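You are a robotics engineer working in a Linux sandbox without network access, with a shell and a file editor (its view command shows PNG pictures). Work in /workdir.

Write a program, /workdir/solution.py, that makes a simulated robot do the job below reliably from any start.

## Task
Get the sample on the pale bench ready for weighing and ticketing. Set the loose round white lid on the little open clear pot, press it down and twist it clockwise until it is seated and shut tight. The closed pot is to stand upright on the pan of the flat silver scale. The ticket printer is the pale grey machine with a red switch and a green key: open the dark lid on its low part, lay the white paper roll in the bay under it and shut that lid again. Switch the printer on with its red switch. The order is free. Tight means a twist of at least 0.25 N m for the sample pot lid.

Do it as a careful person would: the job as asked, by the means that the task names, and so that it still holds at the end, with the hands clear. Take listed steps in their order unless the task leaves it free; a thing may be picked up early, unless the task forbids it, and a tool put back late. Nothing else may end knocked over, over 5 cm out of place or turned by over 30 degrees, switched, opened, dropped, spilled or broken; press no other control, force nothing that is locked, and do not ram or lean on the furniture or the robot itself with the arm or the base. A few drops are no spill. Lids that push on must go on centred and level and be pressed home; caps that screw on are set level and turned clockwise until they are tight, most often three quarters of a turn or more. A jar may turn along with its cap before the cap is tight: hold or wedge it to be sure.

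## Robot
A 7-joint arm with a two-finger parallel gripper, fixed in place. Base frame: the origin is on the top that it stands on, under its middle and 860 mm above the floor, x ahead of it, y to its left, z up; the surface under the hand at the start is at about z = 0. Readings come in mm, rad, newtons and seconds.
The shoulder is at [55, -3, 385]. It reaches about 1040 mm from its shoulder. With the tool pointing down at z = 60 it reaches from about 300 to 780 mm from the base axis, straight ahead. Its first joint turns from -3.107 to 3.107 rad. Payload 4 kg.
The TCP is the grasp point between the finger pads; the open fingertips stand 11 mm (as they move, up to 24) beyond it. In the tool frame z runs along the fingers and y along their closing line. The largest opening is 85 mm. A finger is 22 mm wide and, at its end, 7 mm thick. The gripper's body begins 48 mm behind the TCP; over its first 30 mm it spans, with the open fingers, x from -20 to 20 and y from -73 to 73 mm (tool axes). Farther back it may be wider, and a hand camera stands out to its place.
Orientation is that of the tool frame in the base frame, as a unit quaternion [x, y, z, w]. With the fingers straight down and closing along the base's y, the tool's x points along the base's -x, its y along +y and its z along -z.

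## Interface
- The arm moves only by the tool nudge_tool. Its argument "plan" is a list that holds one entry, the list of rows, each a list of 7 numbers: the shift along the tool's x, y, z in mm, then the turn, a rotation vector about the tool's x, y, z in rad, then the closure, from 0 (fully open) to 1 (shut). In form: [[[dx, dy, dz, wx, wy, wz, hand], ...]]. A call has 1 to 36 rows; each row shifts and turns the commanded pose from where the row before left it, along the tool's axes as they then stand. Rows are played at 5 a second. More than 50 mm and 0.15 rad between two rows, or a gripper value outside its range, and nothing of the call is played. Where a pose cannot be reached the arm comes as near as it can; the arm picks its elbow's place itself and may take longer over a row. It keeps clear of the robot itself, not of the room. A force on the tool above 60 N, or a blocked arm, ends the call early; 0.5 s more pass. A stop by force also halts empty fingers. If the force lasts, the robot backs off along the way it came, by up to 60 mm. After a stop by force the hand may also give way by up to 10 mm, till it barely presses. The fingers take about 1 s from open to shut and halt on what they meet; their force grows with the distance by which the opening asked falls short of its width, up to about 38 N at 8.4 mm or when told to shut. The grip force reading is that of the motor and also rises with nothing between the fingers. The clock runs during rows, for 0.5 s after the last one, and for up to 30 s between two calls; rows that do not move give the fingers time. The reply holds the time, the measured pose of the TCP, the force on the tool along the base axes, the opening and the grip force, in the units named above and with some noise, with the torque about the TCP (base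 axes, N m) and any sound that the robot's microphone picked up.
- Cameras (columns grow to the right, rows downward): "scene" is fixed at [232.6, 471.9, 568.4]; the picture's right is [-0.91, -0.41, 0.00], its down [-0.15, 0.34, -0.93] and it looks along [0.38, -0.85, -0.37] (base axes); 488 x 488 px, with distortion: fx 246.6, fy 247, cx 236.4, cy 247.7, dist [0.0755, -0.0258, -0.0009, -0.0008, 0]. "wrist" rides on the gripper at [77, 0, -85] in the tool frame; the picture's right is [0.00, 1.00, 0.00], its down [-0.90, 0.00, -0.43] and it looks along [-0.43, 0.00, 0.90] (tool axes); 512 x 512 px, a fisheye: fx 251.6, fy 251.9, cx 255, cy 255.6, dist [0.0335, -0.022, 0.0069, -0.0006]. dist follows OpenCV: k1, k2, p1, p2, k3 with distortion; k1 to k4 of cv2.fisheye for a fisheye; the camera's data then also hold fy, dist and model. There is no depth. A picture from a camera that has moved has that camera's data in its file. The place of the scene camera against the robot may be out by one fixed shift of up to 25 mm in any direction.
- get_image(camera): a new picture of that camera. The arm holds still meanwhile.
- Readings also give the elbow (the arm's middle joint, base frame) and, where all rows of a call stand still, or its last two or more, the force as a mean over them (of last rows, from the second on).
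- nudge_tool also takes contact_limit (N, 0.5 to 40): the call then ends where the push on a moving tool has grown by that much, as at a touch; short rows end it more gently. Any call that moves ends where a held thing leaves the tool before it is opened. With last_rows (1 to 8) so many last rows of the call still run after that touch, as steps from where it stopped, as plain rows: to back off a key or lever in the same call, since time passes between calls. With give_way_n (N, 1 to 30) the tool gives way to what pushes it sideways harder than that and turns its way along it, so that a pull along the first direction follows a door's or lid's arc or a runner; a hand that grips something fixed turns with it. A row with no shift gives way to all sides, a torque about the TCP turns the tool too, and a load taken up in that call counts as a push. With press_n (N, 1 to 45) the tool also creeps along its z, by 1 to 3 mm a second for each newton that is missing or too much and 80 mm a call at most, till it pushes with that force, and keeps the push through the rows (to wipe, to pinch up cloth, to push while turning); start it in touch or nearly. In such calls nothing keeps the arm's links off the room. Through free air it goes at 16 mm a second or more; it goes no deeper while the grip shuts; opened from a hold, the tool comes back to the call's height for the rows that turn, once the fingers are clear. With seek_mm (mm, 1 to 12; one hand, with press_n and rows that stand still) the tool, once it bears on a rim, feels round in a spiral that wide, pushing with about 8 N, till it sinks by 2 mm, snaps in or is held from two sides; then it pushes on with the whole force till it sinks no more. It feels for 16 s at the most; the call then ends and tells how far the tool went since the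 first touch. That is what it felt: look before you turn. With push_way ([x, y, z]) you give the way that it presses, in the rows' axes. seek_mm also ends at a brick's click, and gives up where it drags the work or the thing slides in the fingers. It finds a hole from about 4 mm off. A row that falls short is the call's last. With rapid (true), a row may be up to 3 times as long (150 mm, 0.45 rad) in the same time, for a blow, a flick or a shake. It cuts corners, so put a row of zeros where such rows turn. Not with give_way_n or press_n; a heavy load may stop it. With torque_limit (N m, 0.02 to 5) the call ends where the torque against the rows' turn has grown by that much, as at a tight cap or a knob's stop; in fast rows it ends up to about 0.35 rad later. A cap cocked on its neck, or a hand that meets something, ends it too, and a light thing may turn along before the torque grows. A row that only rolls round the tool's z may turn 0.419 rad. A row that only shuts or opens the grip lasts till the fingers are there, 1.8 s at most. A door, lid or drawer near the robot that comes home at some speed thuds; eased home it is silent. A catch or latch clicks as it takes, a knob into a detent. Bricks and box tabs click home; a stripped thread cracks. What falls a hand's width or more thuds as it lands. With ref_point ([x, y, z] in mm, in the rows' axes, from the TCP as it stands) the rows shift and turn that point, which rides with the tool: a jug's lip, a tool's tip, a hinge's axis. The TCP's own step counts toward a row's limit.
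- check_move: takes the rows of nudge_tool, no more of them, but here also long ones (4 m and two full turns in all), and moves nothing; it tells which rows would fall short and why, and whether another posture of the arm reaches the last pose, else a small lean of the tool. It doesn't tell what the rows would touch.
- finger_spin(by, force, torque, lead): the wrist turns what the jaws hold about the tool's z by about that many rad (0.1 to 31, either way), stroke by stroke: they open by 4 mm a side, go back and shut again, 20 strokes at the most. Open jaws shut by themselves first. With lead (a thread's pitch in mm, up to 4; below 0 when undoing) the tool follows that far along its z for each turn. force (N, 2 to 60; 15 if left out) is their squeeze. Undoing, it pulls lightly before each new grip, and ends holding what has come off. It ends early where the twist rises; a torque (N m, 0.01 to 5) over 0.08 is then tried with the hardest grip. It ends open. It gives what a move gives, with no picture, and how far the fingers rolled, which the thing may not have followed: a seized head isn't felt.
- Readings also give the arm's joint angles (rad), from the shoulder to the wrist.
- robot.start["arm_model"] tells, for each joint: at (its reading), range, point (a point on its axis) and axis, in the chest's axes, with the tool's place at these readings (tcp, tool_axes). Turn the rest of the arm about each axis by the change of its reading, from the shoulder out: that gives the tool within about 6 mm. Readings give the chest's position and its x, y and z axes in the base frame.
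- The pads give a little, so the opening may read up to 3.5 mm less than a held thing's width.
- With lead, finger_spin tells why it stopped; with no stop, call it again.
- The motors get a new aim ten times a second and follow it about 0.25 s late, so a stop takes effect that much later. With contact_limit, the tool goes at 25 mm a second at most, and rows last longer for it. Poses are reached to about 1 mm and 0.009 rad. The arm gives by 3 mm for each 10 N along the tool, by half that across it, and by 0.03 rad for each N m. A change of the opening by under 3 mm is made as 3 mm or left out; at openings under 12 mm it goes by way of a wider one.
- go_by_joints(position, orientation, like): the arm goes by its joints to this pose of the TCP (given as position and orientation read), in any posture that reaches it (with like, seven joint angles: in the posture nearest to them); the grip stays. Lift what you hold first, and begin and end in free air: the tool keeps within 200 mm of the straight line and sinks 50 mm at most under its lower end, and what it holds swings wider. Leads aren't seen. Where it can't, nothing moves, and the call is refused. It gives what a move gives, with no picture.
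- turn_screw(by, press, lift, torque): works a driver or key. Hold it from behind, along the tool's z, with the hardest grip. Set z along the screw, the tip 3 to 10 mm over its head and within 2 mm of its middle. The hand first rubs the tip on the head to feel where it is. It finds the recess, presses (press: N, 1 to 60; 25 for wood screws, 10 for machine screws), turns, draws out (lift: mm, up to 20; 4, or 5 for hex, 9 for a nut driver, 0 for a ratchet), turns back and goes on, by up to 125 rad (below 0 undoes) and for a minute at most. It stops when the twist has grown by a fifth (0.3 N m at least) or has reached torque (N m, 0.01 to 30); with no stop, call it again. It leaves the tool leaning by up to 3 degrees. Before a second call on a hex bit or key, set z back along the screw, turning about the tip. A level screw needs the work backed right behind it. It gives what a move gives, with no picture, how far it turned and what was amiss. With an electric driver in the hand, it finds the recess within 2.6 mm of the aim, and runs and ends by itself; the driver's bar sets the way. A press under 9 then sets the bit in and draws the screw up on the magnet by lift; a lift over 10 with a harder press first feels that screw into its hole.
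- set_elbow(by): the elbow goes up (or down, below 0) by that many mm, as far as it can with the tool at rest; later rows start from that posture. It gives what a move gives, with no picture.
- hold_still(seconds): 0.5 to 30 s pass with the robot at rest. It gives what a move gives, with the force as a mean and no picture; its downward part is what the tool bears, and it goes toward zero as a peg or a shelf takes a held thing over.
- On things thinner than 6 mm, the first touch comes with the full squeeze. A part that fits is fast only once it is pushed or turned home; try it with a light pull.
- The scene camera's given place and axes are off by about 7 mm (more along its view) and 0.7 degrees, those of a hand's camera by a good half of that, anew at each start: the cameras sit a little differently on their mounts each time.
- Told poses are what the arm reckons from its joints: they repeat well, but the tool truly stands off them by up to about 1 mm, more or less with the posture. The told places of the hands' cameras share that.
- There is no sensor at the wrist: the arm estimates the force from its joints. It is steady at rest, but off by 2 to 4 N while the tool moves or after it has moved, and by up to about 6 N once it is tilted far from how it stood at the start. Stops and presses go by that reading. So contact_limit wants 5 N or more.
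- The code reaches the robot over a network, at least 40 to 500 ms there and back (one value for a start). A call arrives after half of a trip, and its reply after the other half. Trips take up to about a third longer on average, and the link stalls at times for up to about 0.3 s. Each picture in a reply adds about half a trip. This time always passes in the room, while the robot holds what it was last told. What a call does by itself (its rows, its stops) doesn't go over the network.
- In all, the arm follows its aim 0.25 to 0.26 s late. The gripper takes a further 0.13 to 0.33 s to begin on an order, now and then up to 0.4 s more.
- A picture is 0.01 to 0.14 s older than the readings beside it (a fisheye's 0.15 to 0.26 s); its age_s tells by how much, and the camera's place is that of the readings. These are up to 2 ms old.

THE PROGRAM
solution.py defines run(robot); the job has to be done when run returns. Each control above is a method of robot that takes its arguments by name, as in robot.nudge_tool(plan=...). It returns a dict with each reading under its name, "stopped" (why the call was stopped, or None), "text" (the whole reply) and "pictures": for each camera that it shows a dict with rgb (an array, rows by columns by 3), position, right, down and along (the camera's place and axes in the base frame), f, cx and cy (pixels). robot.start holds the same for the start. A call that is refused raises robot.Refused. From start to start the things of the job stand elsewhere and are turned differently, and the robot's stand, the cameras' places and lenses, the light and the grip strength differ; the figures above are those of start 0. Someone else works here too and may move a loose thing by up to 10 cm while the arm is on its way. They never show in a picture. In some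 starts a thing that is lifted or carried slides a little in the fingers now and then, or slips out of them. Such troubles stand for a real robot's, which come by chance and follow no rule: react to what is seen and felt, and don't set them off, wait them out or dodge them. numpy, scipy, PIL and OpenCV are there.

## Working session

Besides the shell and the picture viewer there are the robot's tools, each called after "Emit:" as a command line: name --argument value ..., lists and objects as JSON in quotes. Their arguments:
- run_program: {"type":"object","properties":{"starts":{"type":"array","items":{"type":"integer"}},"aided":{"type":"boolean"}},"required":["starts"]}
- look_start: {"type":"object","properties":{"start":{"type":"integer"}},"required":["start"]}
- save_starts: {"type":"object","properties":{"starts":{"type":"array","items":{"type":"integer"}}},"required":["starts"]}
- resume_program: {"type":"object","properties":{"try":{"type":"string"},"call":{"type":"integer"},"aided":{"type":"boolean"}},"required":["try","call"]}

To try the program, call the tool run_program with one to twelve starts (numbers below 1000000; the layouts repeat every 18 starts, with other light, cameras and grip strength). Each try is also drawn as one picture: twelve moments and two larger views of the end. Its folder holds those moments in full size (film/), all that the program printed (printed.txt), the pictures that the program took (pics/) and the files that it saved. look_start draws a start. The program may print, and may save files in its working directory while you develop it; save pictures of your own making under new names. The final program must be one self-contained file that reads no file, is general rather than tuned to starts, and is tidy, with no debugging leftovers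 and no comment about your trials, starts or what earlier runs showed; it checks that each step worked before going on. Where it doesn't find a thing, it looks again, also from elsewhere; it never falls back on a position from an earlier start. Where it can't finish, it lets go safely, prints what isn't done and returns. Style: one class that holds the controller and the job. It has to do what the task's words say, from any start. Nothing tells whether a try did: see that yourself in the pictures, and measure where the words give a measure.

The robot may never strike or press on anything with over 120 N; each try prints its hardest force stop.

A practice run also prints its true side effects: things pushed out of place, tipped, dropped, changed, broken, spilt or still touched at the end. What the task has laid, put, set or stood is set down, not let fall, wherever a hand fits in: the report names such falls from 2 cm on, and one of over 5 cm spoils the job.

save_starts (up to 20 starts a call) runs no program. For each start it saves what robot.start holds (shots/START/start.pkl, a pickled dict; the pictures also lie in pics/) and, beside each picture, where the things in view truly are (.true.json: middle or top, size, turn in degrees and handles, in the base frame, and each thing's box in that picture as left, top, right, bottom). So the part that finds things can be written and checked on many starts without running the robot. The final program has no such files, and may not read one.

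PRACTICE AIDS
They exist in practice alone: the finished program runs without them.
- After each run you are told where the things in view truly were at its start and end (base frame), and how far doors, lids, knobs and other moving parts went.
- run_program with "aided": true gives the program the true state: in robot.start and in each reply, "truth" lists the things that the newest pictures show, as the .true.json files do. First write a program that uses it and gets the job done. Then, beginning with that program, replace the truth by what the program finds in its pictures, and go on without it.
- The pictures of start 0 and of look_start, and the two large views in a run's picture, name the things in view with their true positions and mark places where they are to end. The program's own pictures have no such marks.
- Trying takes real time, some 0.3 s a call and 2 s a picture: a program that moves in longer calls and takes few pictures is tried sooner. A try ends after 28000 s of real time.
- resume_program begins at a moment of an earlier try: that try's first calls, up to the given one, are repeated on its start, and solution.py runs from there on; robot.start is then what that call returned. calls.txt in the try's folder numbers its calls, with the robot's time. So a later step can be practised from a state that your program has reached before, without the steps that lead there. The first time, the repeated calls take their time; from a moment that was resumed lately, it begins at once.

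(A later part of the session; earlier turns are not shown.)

View /workdir/dev/m_scene0.png

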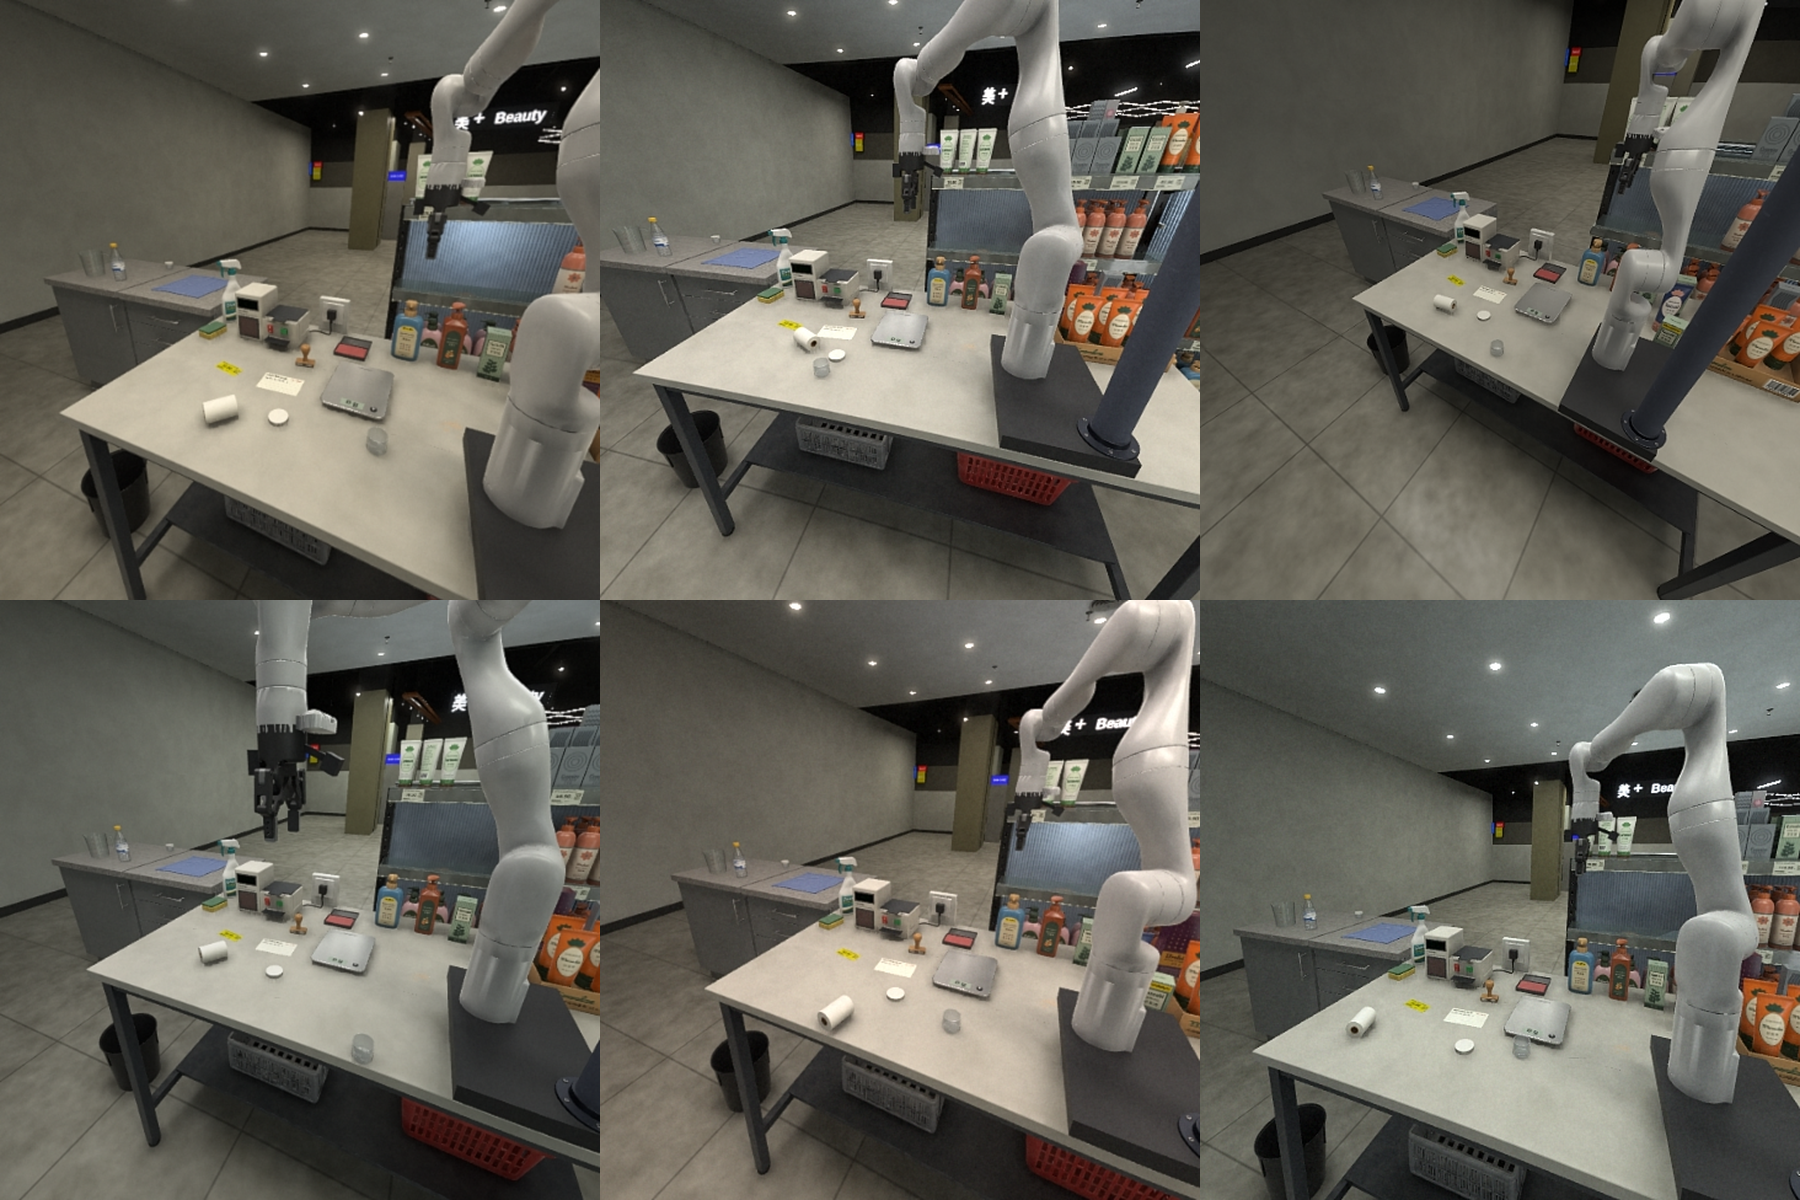

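View /workdir/dev/m_wrist1.png

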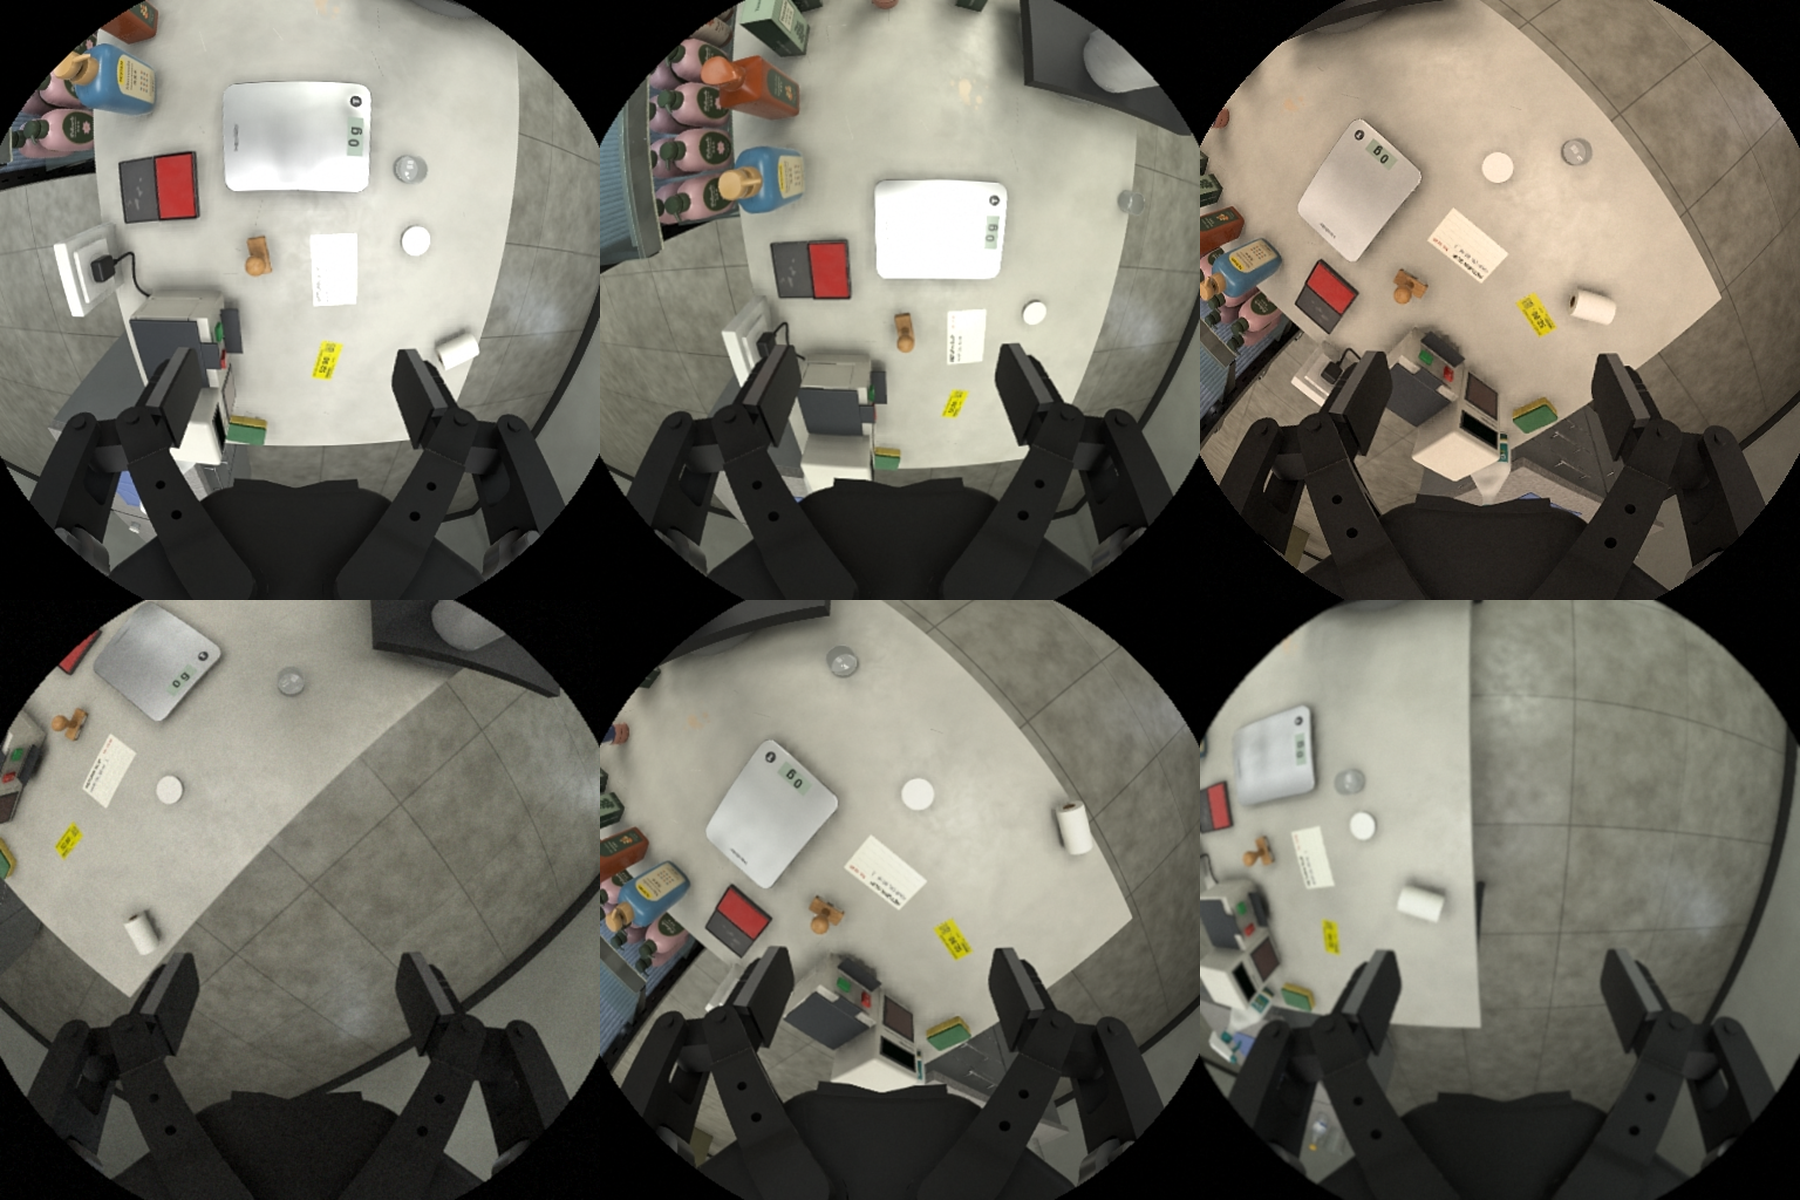

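View /workdir/dev/m_scene2.png

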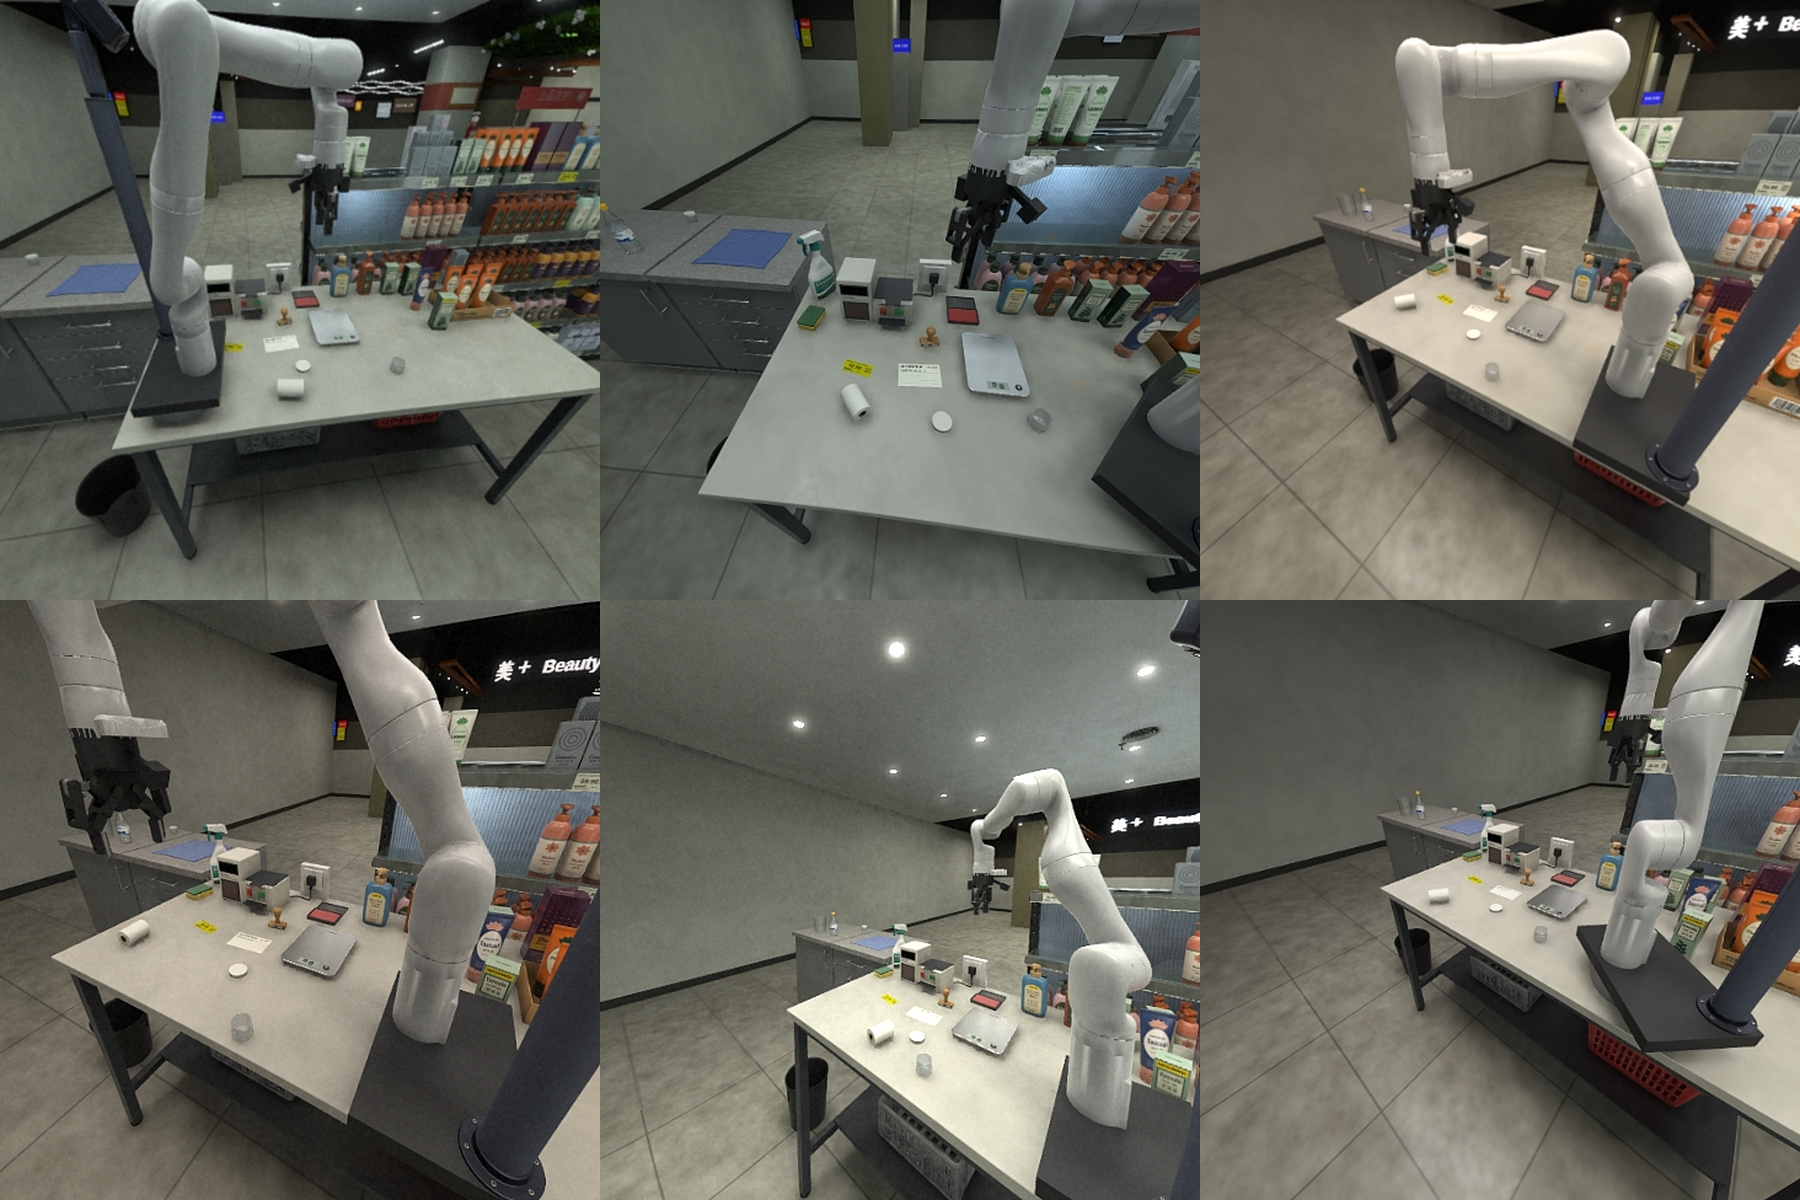

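```bash
cd /workdir && cat > dev/lib.py <<'E'
import numpy as np, pickle, cv2
from scipy.spatial.transform import Rotation as Rot
def unit(v):
    v=np.asarray(v,float); return v/np.linalg.norm(v)
def frame(z,x):
    z=unit(z); x=np.asarray(x,float); x=unit(x-z*(x@z)); return np.column_stack([x,np.cross(z,x),z])
CAM_P=np.array([77.,0,-85]); CAM_A=unit([-0.4308,0,0.9025])
class Dev:
    def __init__(s,robot):
        s.r=robot; s.hand=0.0; s.n=0; s.take(robot.start); s.truth={}
        s.shots=[]
        s.tr(robot.start)
    def tr(s,rep):
        t=rep.get('truth')
        if t:
            if isinstance(t,dict): t=t.get('things',t)
            for x in t: s.truth[x['name']]=x
    def take(s,rep):
        s.last=rep
        if 'position' in rep:
            s.p=np.array(rep['position'],float); s.R=Rot.from_quat(rep['orientation']).as_matrix()
        return rep
    def rows(s,poses,hand=None,step=40,turn=0.12):
        p,R=s.p,s.R; out=[]
        if hand is not None: s.hand=hand
        for q,Q in poses:
            q=np.asarray(q,float)
            w=Rot.from_matrix(R.T@Q).as_rotvec()
            n=max(1,int(np.ceil(max(np.linalg.norm(q-p)/step,np.linalg.norm(w)/turn))))
            for i in range(n):
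                Ri=R@Rot.from_rotvec(w*i/n).as_matrix()
                out.append([*map(float,Ri.T@(q-p)/n),*map(float,w/n),s.hand])
            p,R=q,Q
        return out
    def go(s,p,R=None,hand=None,step=40,turn=0.12,**kw):
        return s.path([(p,s.R if R is None else R)],hand,step,turn,**kw)
    def path(s,poses,hand=None,step=40,turn=0.12,**kw):
        rows=s.rows(poses,hand,step,turn)
        for i in range(0,len(rows),36):
            rep=s.take(s.r.nudge_tool(plan=[rows[i:i+36]],**kw))
            if rep['stopped']: break
        p,R=poses[-1]
        print('go',np.round(p,1),'err',np.round(s.p-p,1),round(np.degrees(np.linalg.norm(Rot.from_matrix(R.T@s.R).as_rotvec())),2),'F',rep['force'],'T',rep['wrist_torque'],'w',rep['width'],rep['gripper_force'],'q',rep['joint angles'],rep['stopped'],'t',rep['time_s'])
        return rep
    def grip(s,h):
        s.hand=h
        rep=s.take(s.r.nudge_tool(plan=[[[0,0,0,0,0,0,h]]*3]))
        print('grip',h,rep['width'],rep['gripper_force'],rep['position'],rep['force'],rep['stopped'])
        return rep
    def shot(s,cam='wrist',name=None):
        rep=s.r.get_image(camera=cam); s.tr(rep); s.take(rep)
        pic=dict(rep['pictures'][cam]); pic['p']=s.p; pic['R']=s.R; pic['name']=name; pic['truth']=dict(s.truth); pic['width']=rep.get('width')
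        s.shots.append(pic); return pic
    def save(s):
        pickle.dump(s.shots,open('shots.pkl','wb'))
    def look(s,target,dist,az,el,name=None,roll=0):
        """camera looks at target from azimuth az (direction of view), pitch el below level"""
        a=np.array([np.cos(az)*np.cos(el),np.sin(az)*np.cos(el),-np.sin(el)])
        right=np.array([-np.sin(az),np.cos(az),0.])
        down=np.cross(a,right)
        C=np.column_stack([right,down,a])@Rot.from_rotvec([0,0,roll]).as_matrix()
        Ct=np.column_stack([[0,1,0],np.cross(CAM_A,[0,1,0]),CAM_A])
        R=C@Ct.T
        p=np.asarray(target)-a*dist-R@CAM_P
        s.go(p,R); return s.shot(name=name)
E
cat > dev/e1.py <<'E'
def run(robot):
    import os; print(os.getcwd(), os.listdir('.'))
    d=Dev(robot); print(robot.start.keys()); print(robot.start['truth'])
    rad=np.radians
    rep=d.go(d.p+[0,0,-20]); print(rep['text'], rep.keys(), rep['pictures'].keys())
    c=np.array([690,-430,90.])
    d.look(c,330,rad(-35),rad(75),'a')
    print(d.last['text'])
    d.look(c,230,rad(-35),rad(75),'b')
    d.look(c+[0,60,0],230,rad(-70),rad(60),'c')
    d.look(c+[0,60,-10],210,rad(-90),rad(50),'d')
    d.look(c+[-20,20,0],230,rad(0),rad(60),'e')
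    d.go([500,-200,300],frame([0,0,-1],[-1,0,0]))
    d.look([403,-67,20],200,0,rad(90),'pot top')
    d.look([403,-67,20],170,0,rad(64),'pot')
    d.look([520,-40,6],170,0,rad(64),'lid')
    d.look([737,87,26],200,0,rad(64),'roll')
    d.look([737,87,26],200,rad(-50),rad(64),'roll')
    d.look([360,-240,18],250,0,rad(80),'scale')
    d.save()
E
cat dev/lib.py dev/e1.py > solution.py
```

```text
(no output)
```

Emit:
run_program --starts '[6]' --aided true

```text
start 6: the program ran to its end; ended at 31 s after 24 calls; force stops 0; side effects: none; picture: runs/002_start6/film.png
truly, at the start (base frame, mm): sample pot middle [403.0, -67.0, 20.0], turned -116.0 degrees; check scale pan top [360.0, -258.0, 18.0], turned 180.0 degrees; ticket roll lid middle [681.0, -439.0, 110.0], turned to -0.0 degrees (shut 0.0, open 105.0); ticket roll middle [737.0, 87.0, 26.0], turned 117.0 degrees; ticket station power switch middle [713.0, -364.0, 72.0], turned to -8.0 degrees (shut -8.0, open 8.0); rubber stamp middle [550.0, -300.0, 39.0], turned -170.0 degrees; green print key middle [658.0, -365.0, 73.0], slid to -0.0 (shut 0.0, open 4.0); slate blue tester bottle pump middle [260.0, -487.0, 194.0], slid to -0.0 (shut 0.0, open 8.0); check scale middle [360.0, -240.0, 9.0], turned 180.0 degrees; return slip card middle [580.0, -175.0, 0.0], turned -176.0 degrees; check scale tare button middle [305.0, -154.0, 19.0], slid to -0.0 (shut 0.0, open 2.0); sample pot lid middle [520.0, -40.0, 6.0], turned 180.0 degrees; price ticket station plug middle [540.0, -558.0, 85.0], turned 180.0 degrees; ink pad middle [430.0, -470.0, 8.0], turned 180.0 degrees
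truly, at the end (base frame, mm): sample pot middle [403.0, -67.0, 20.0], turned -116.0 degrees; check scale pan top [360.0, -258.0, 18.0], turned 180.0 degrees; ticket roll lid middle [681.0, -439.0, 110.0], turned to -0.0 degrees (shut 0.0, open 105.0); ticket roll middle [737.0, 87.0, 26.0], turned 117.0 degrees; ticket station power switch middle [713.0, -364.0, 72.0], turned to -8.0 degrees (shut -8.0, open 8.0); check scale middle [360.0, -240.0, 9.0], turned 180.0 degrees; check scale tare button middle [305.0, -154.0, 19.0], slid to -0.0 (shut 0.0, open 2.0); rubber stamp middle [550.0, -300.0, 39.0], turned -170.0 degrees; ink pad middle [430.0, -470.0, 8.0], turned 180.0 degrees; slate blue tester bottle pump middle [260.0, -487.0, 194.0], slid to -0.0 (shut 0.0, open 8.0); return slip card middle [580.0, -175.0, 0.0], turned -176.0 degrees; slate blue tester bottle middle [260.0, -490.0, 88.0], turned 180.0 degrees; sample pot lid middle [520.0, -40.0, 6.0], turned 180.0 degrees; green print key middle [658.0, -365.0, 73.0], slid to -0.0 (shut 0.0, open 4.0); copper brown shampoo bottle middle [130.0, -500.0, 93.0], turned 180.0 degrees; price ticket station plug middle [540.0, -558.0, 85.0], turned 180.0 degrees
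truly, parts that move: ticket roll lid turns from 0 (shut) to 105 (open) degrees: -0 at the start, -0 to -0 on the way, -0 at the end; ticket station power switch turns from -8 (shut) to 8 (open) degrees: -8 at the start, -8 to -8 on the way, -8 at the end; green print key slides from 0 (shut) to 4 (open) mm: -0 at the start, -0 to -0 on the way, -0 at the end; slate blue tester bottle pump slides from 0 (shut) to 8 (open) mm: -0 at the start, -0 to -0 on the way, -0 at the end; check scale tare button slides from 0 (shut) to 2 (open) mm: -0 at the start, -0 to -0 on the way, -0 at the end; spray bottle trigger turns from 0 (shut) to 20 (open) degrees: -0 at the start, -0 to -0 on the way, -0 at the end; copper brown shampoo bottle pump slides from 0 (shut) to 8 (open) mm: -0 at the start, -0 to -0 on the way, -0 at the end
-0.274, 1.318, -2.398]
elbow: [259.9, -37.1, 753.1]
joints allow a turn about the tool's z of: [1.222, -6.283]
chest position: [-0.0, 0.1, 384.7]
chest axes: [[1.0, 0.0, 0.0], [0.0, 1.0, 0.0], [0.0, 0.0, 1.0]] dict_keys(['stopped', 'text', 'time_s', 'position', 'orientation', 'force', 'wrist_torque', 'width', 'gripper_force', 'joint angles', 'elbow', "joints allow a turn about the tool's z of", 'chest position', 'chest axes', 'truth', 'pictures']) dict_keys([])
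go [ 669.3 -415.5  311.1] err [-62.3  61.4  18.1] 12.78 F [-0.6, 0.2, 0.4] T [-0.01, 0.0, 0.04] w 85.0 0.0 q [-0.52, 1.138, 0.576, 0.202, -0.522, 1.948, -2.902] None t 3.7
taken
go [ 690.5 -430.4  214.5] err [-81.3  74.5 111.9] 12.15 F [-0.8, 0.2, 0.2] T [0.06, 0.07, 0.16] w 85.0 0.0 q [-0.56, 1.204, 0.555, 0.035, -0.536, 2.03, -2.964] None t 5.5
go [ 679.2 -340.3  210.5] err [-40.7  -6.9  66.2] 28.05 F [-1.1, 0.3, -0.6] T [0.06, -0.05, 0.06] w 85.0 0.1 q [-0.302, 1.3, 1.759, 0.501, -1.588, 1.934, -3.06] None t 8.8
go [ 690.  -330.8  177.8] err [-50.1 -14.6  95.5] 48.33 F [-0.3, 0.9, 0.4] T [-0.01, -0.04, 0.1] w 85.0 0.1 q [-0.271, 1.307, 1.766, 0.557, -1.576, 1.916, -3.054] None t 10.2
go [ 638.4 -410.   210.5] err [-0.5 -0.5 -0.3] 0.51 F [-0.5, 0.3, -0.1] T [0.03, 0.07, 0.04] w 85.0 0.1 q [-0.354, 1.37, 1.639, 0.616, -1.571, 1.735, -2.166] None t 12.9
go [ 500 -200  300] err [ 1.4  1.4 -1. ] 0.58 F [-0.2, 0.0, 0.6] T [0.12, 0.04, 0.01] w 85.0 0.0 q [0.318, 1.101, 1.735, 1.581, -1.101, 1.705, -1.803] None t 15.6
go [435.9 -67.  110.1] err [-1.3  1.   1.9] 0.48 F [0.4, -1.0, 0.4] T [0.15, 0.15, 0.18] w 85.0 0.0 q [0.552, 1.491, 1.529, 1.648, -1.096, 1.733, -2.032] None t 17.8
go [406.2 -67.   88.4] err [ 0.4 -0.2 -0. ] 0.21 F [-0.5, 0.6, 1.1] T [-0.04, 0.04, 0.11] w 85.0 0.0 q [0.654, 1.435, 1.546, 2.217, -1.484, 1.468, -1.585] None t 19.9
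go [523.2 -40.   74.4] err [ 0.5 -0.6  0.1] 0.43 F [-1.0, 0.6, -0.2] T [-0.06, -0.12, 0.15] w 85.0 0.1 q [0.651, 1.475, 1.503, 1.831, -1.501, 1.484, -1.969] None t 21.9
go [727.   87.  121.4] err [-0.7 -0.3  0.8] 0.34 F [-0.6, 0.6, -0.7] T [0.04, -0.09, 0.08] w 85.0 0.0 q [0.52, 1.456, 1.52, 0.885, -1.45, 1.595, -2.782] None t 24.6
go [730.6  94.6 121.4] err [-3.3 -3.9  0.6] 34.26 F [-2.0, -0.3, -1.4] T [0.09, -0.26, 0.08] w 85.0 0.0 q [0.527, 1.471, 1.559, 0.88, -1.485, 1.611, -3.061] None t 26.5
go [ 368.  -240.   161.7] err [-0.2 -0.7 -0.2] 0.11 F [-0.3, 0.9, 0.9] T [0.09, 0.18, 0.17] w 85.0 0.0 q [0.206, 1.367, 1.632, 1.827, -1.087, 1.564, -1.513] None t 30.5
```

```bash
cd /workdir && ls runs/002_start6 runs/002_start6/* && head -c 1500 runs/002_start6/printed.txt && cat runs/002_start6/calls.txt | head -8 | cut -c1-300; cat > dev/sheet.py <<'E'
import sys, pickle, numpy as np, cv2, glob
from PIL import Image
def sheet(ims,out,cols=3,size=None):
    if size: ims=[np.array(Image.fromarray(i).resize((size,int(size*i.shape[0]/i.shape[1])),Image.LANCZOS)) for i in ims]
    h=max(i.shape[0] for i in ims); w=max(i.shape[1] for i in ims)
    rows=(len(ims)+cols-1)//cols
    S=np.zeros((rows*h,cols*w,3),np.uint8)
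    for k,i in enumerate(ims):
        if i.ndim==2: i=np.dstack([i]*3)
        S[k//cols*h:k//cols*h+i.shape[0],k%cols*w:k%cols*w+i.shape[1]]=i
    Image.fromarray(S).save(out)
if __name__=='__main__':
    run=glob.glob(f'runs/{sys.argv[1]}_*')[0]
    fs=sorted(glob.glob(run+'/pics/*.png'))
    idx=eval(sys.argv[2]); cols=int(sys.argv[3]); size=int(sys.argv[4])
    crop=eval(sys.argv[5]) if len(sys.argv)>5 else None
    ims=[]
    for i in idx:
        if i>=len(fs): continue
        im=Image.open(fs[i]).convert('RGB')
        if crop: im=im.crop(crop)
        im=np.array(im.resize((size,int(size*im.size[1]/im.size[0])),Image.LANCZOS))
        cv2.putText(im,f'{i}:'+fs[i].split('/')[-1][:-4],(3,14),0,0.5,(255,255,0),1)
        ims.append(im)
    print(len(fs))
    sheet(ims,'dev/s.png',cols)
E
python3 dev/sheet.py 002 "range(2,8)" 3 600
```

```text
runs/002_start6/calls.txt
runs/002_start6/film.png
runs/002_start6/printed.txt
runs/002_start6/shots.pkl
runs/002_start6/solution.py

runs/002_start6:
calls.txt
film
film.png
pics
printed.txt
shots.pkl
solution.py

runs/002_start6/film:
00_0s.png
01_5s.png
02_5s.png
03_11s.png
04_11s.png
05_16s.png
06_16s.png
07_22s.png
08_22s.png
09_31s.png
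10_31s.png
11_31s.png

runs/002_start6/pics:
000_scene.json
000_scene.png
000_wrist.json
000_wrist.png
003_wrist.json
003_wrist.png
006_wrist.json
006_wrist.png
008_wrist.json
008_wrist.png
010_wrist.json
010_wrist.png
013_wrist.json
013_wrist.png
017_wrist.json
017_wrist.png
019_wrist.json
019_wrist.png
022_wrist.json
022_wrist.png
024_wrist.json
024_wrist.png
026_wrist.json
026_wrist.png
029_wrist.json
029_wrist.png
/workdir/runs/002_start6 ['.link', 'solution.py', 'printed.txt', 'pics']
dict_keys(['stopped', 'text', 'time_s', 'position', 'orientation', 'force', 'wrist_torque', 'width', 'gripper_force', 'joint angles', 'elbow', 'chest position', 'chest axes', 'truth', 'pictures', 'arm_model'])
[{'name': 'sample pot', 'centre': [403.0, -67.0, 20.0], 'size': [45.0, 45.0, 40.0], 'yaw': -116.0, 'tilt': 0, 'foot_top_z': [0.0, 40.0]}, {'name': 'check scale pan', 'top': [360.0, -258.0, 18.0], 'size': [146.0, 140.0], 'yaw': 180.0}, {'name': 'ticket roll lid', 'centre': [681.0, -439.0, 110.0], 'handles': [[680.0, -363.0, 110.0]], 'moves': 'turns', 'axis': [1.0, 0.0, 0.0], 'pivot': [740.0, -503.0, 110.0], 'now': -0.0, 'shut_open': [0.0, 105.0]}, {'name': 'ticket roll', 'centre': [737.0, 87.0, 26.0], 'size': [78.0, 52.0, 52.0], 'yaw': 117.0, 'tilt': 0, 'foot_top_z': [0.0, 52.0]}, {'name': 'ticket station power switch', 'centre': [713.0, -364.0, 72.0], 'handles': [[713.0, -359.0, 82.0]], 'moves': 'turns', 'axis': [1.0, 0.0, 0.0], 'pivot': [713.0, -365.0, 72.0], 'now': -8.0, 'shut_open': [-8.0, 8.0]}, {'name': 'rubber stamp', 'centre': [550.0, -300.0, 39.0], 'size': [62.0, 32.0, 78.0], 'yaw': -170.0, 'tilt': 0, 'foot_top_z': [0.0, 78.0], 'handles': [[550.0, -300.0, 61.0]]}, {'name': 'green print key', 'centre': [658.0, -365.0, 73.0], 'handles': [[658.0, -361.0, 73.0]], 'moves': 'slides',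 'axis': [0.0, -1.0, 0.0], 'now': -0.0, 'shut_open': [0.0, 4.0]}, {'name': 'slate blue tester bottle pump', 'centre1 1.4 s nudge_tool
2 3.7 s nudge_tool
3 4.2 s get_image
4 5.5 s nudge_tool
5 5.8 s get_image
6 8.8 s nudge_tool
7 9.1 s get_image
8 10.2 s nudge_tool
13
```

View /workdir/dev/s.png

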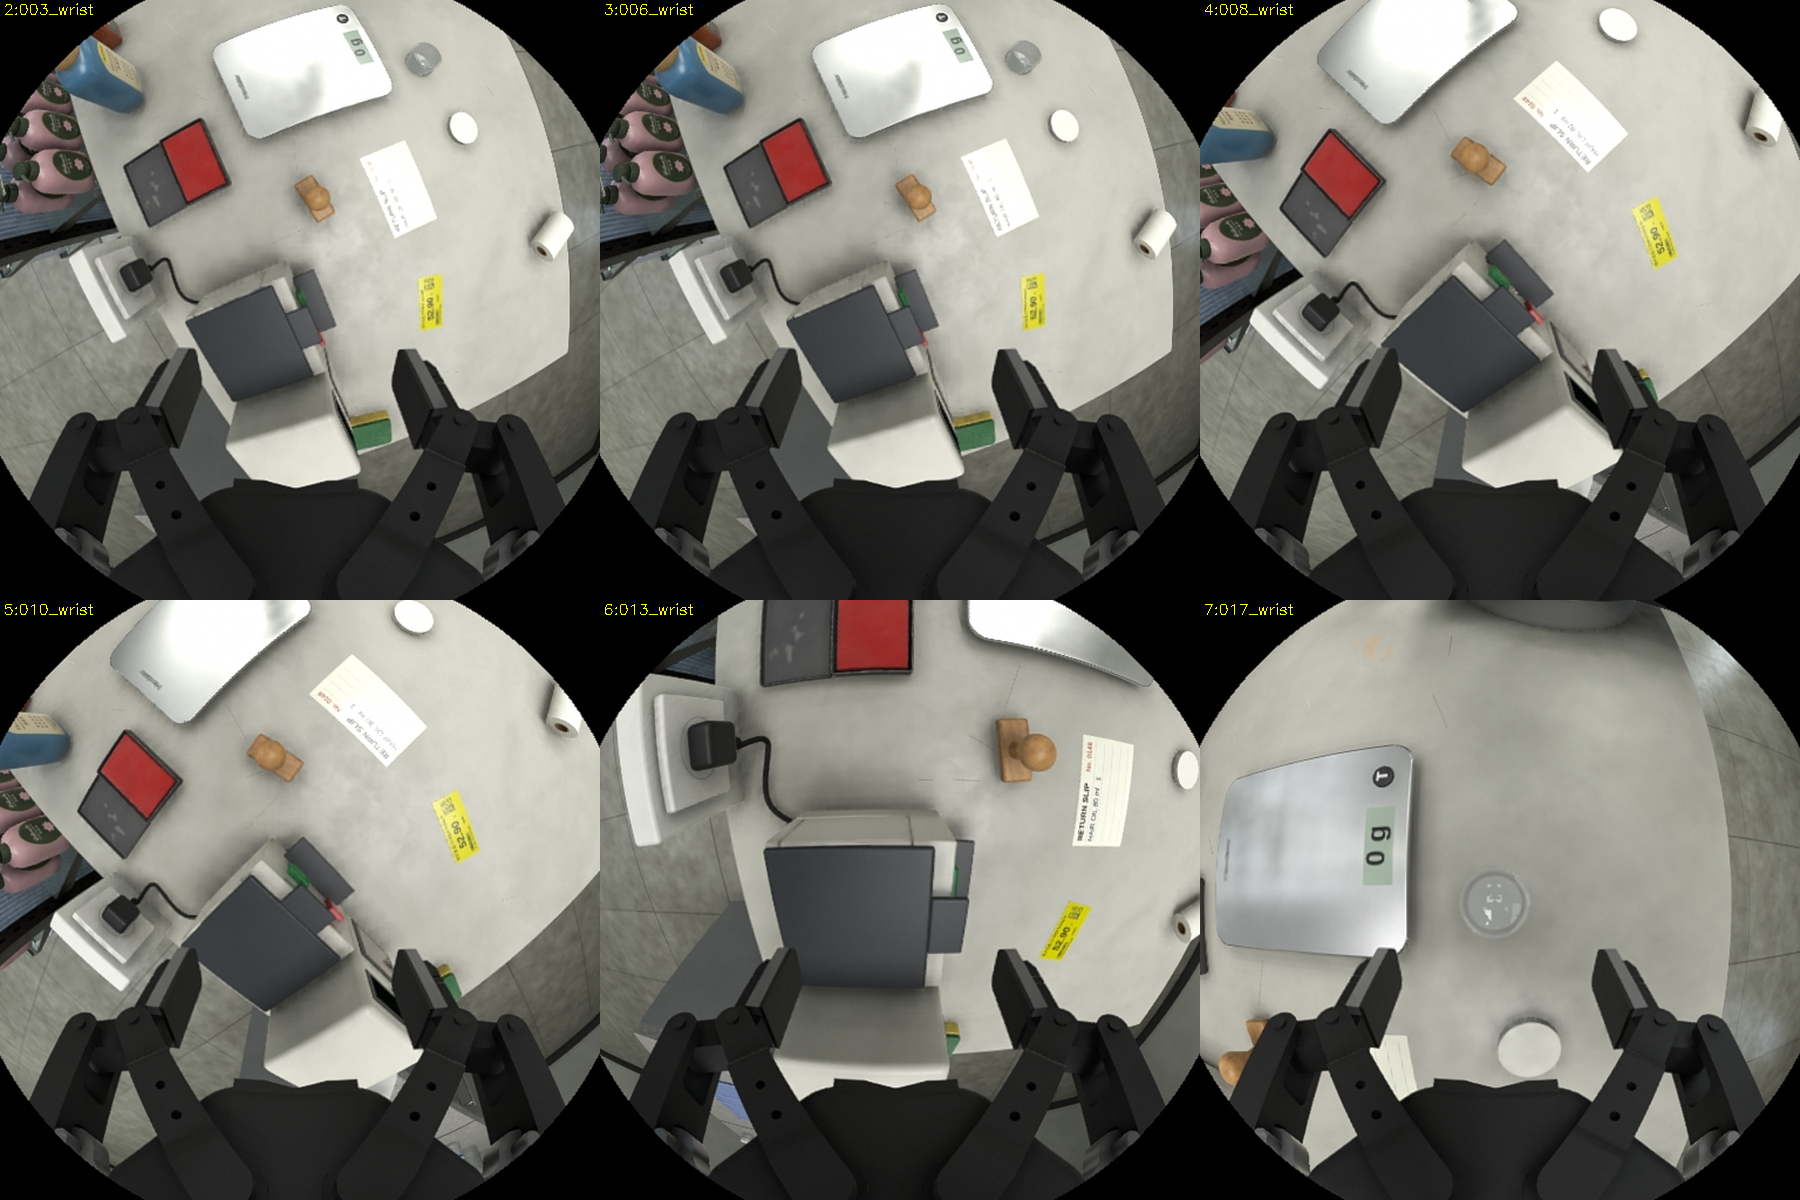

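```bash
cd /workdir && python3 dev/sheet.py 002 "[7,8,9,10]" 4 450 "(176,176,336,336)"
```

```text
13
```

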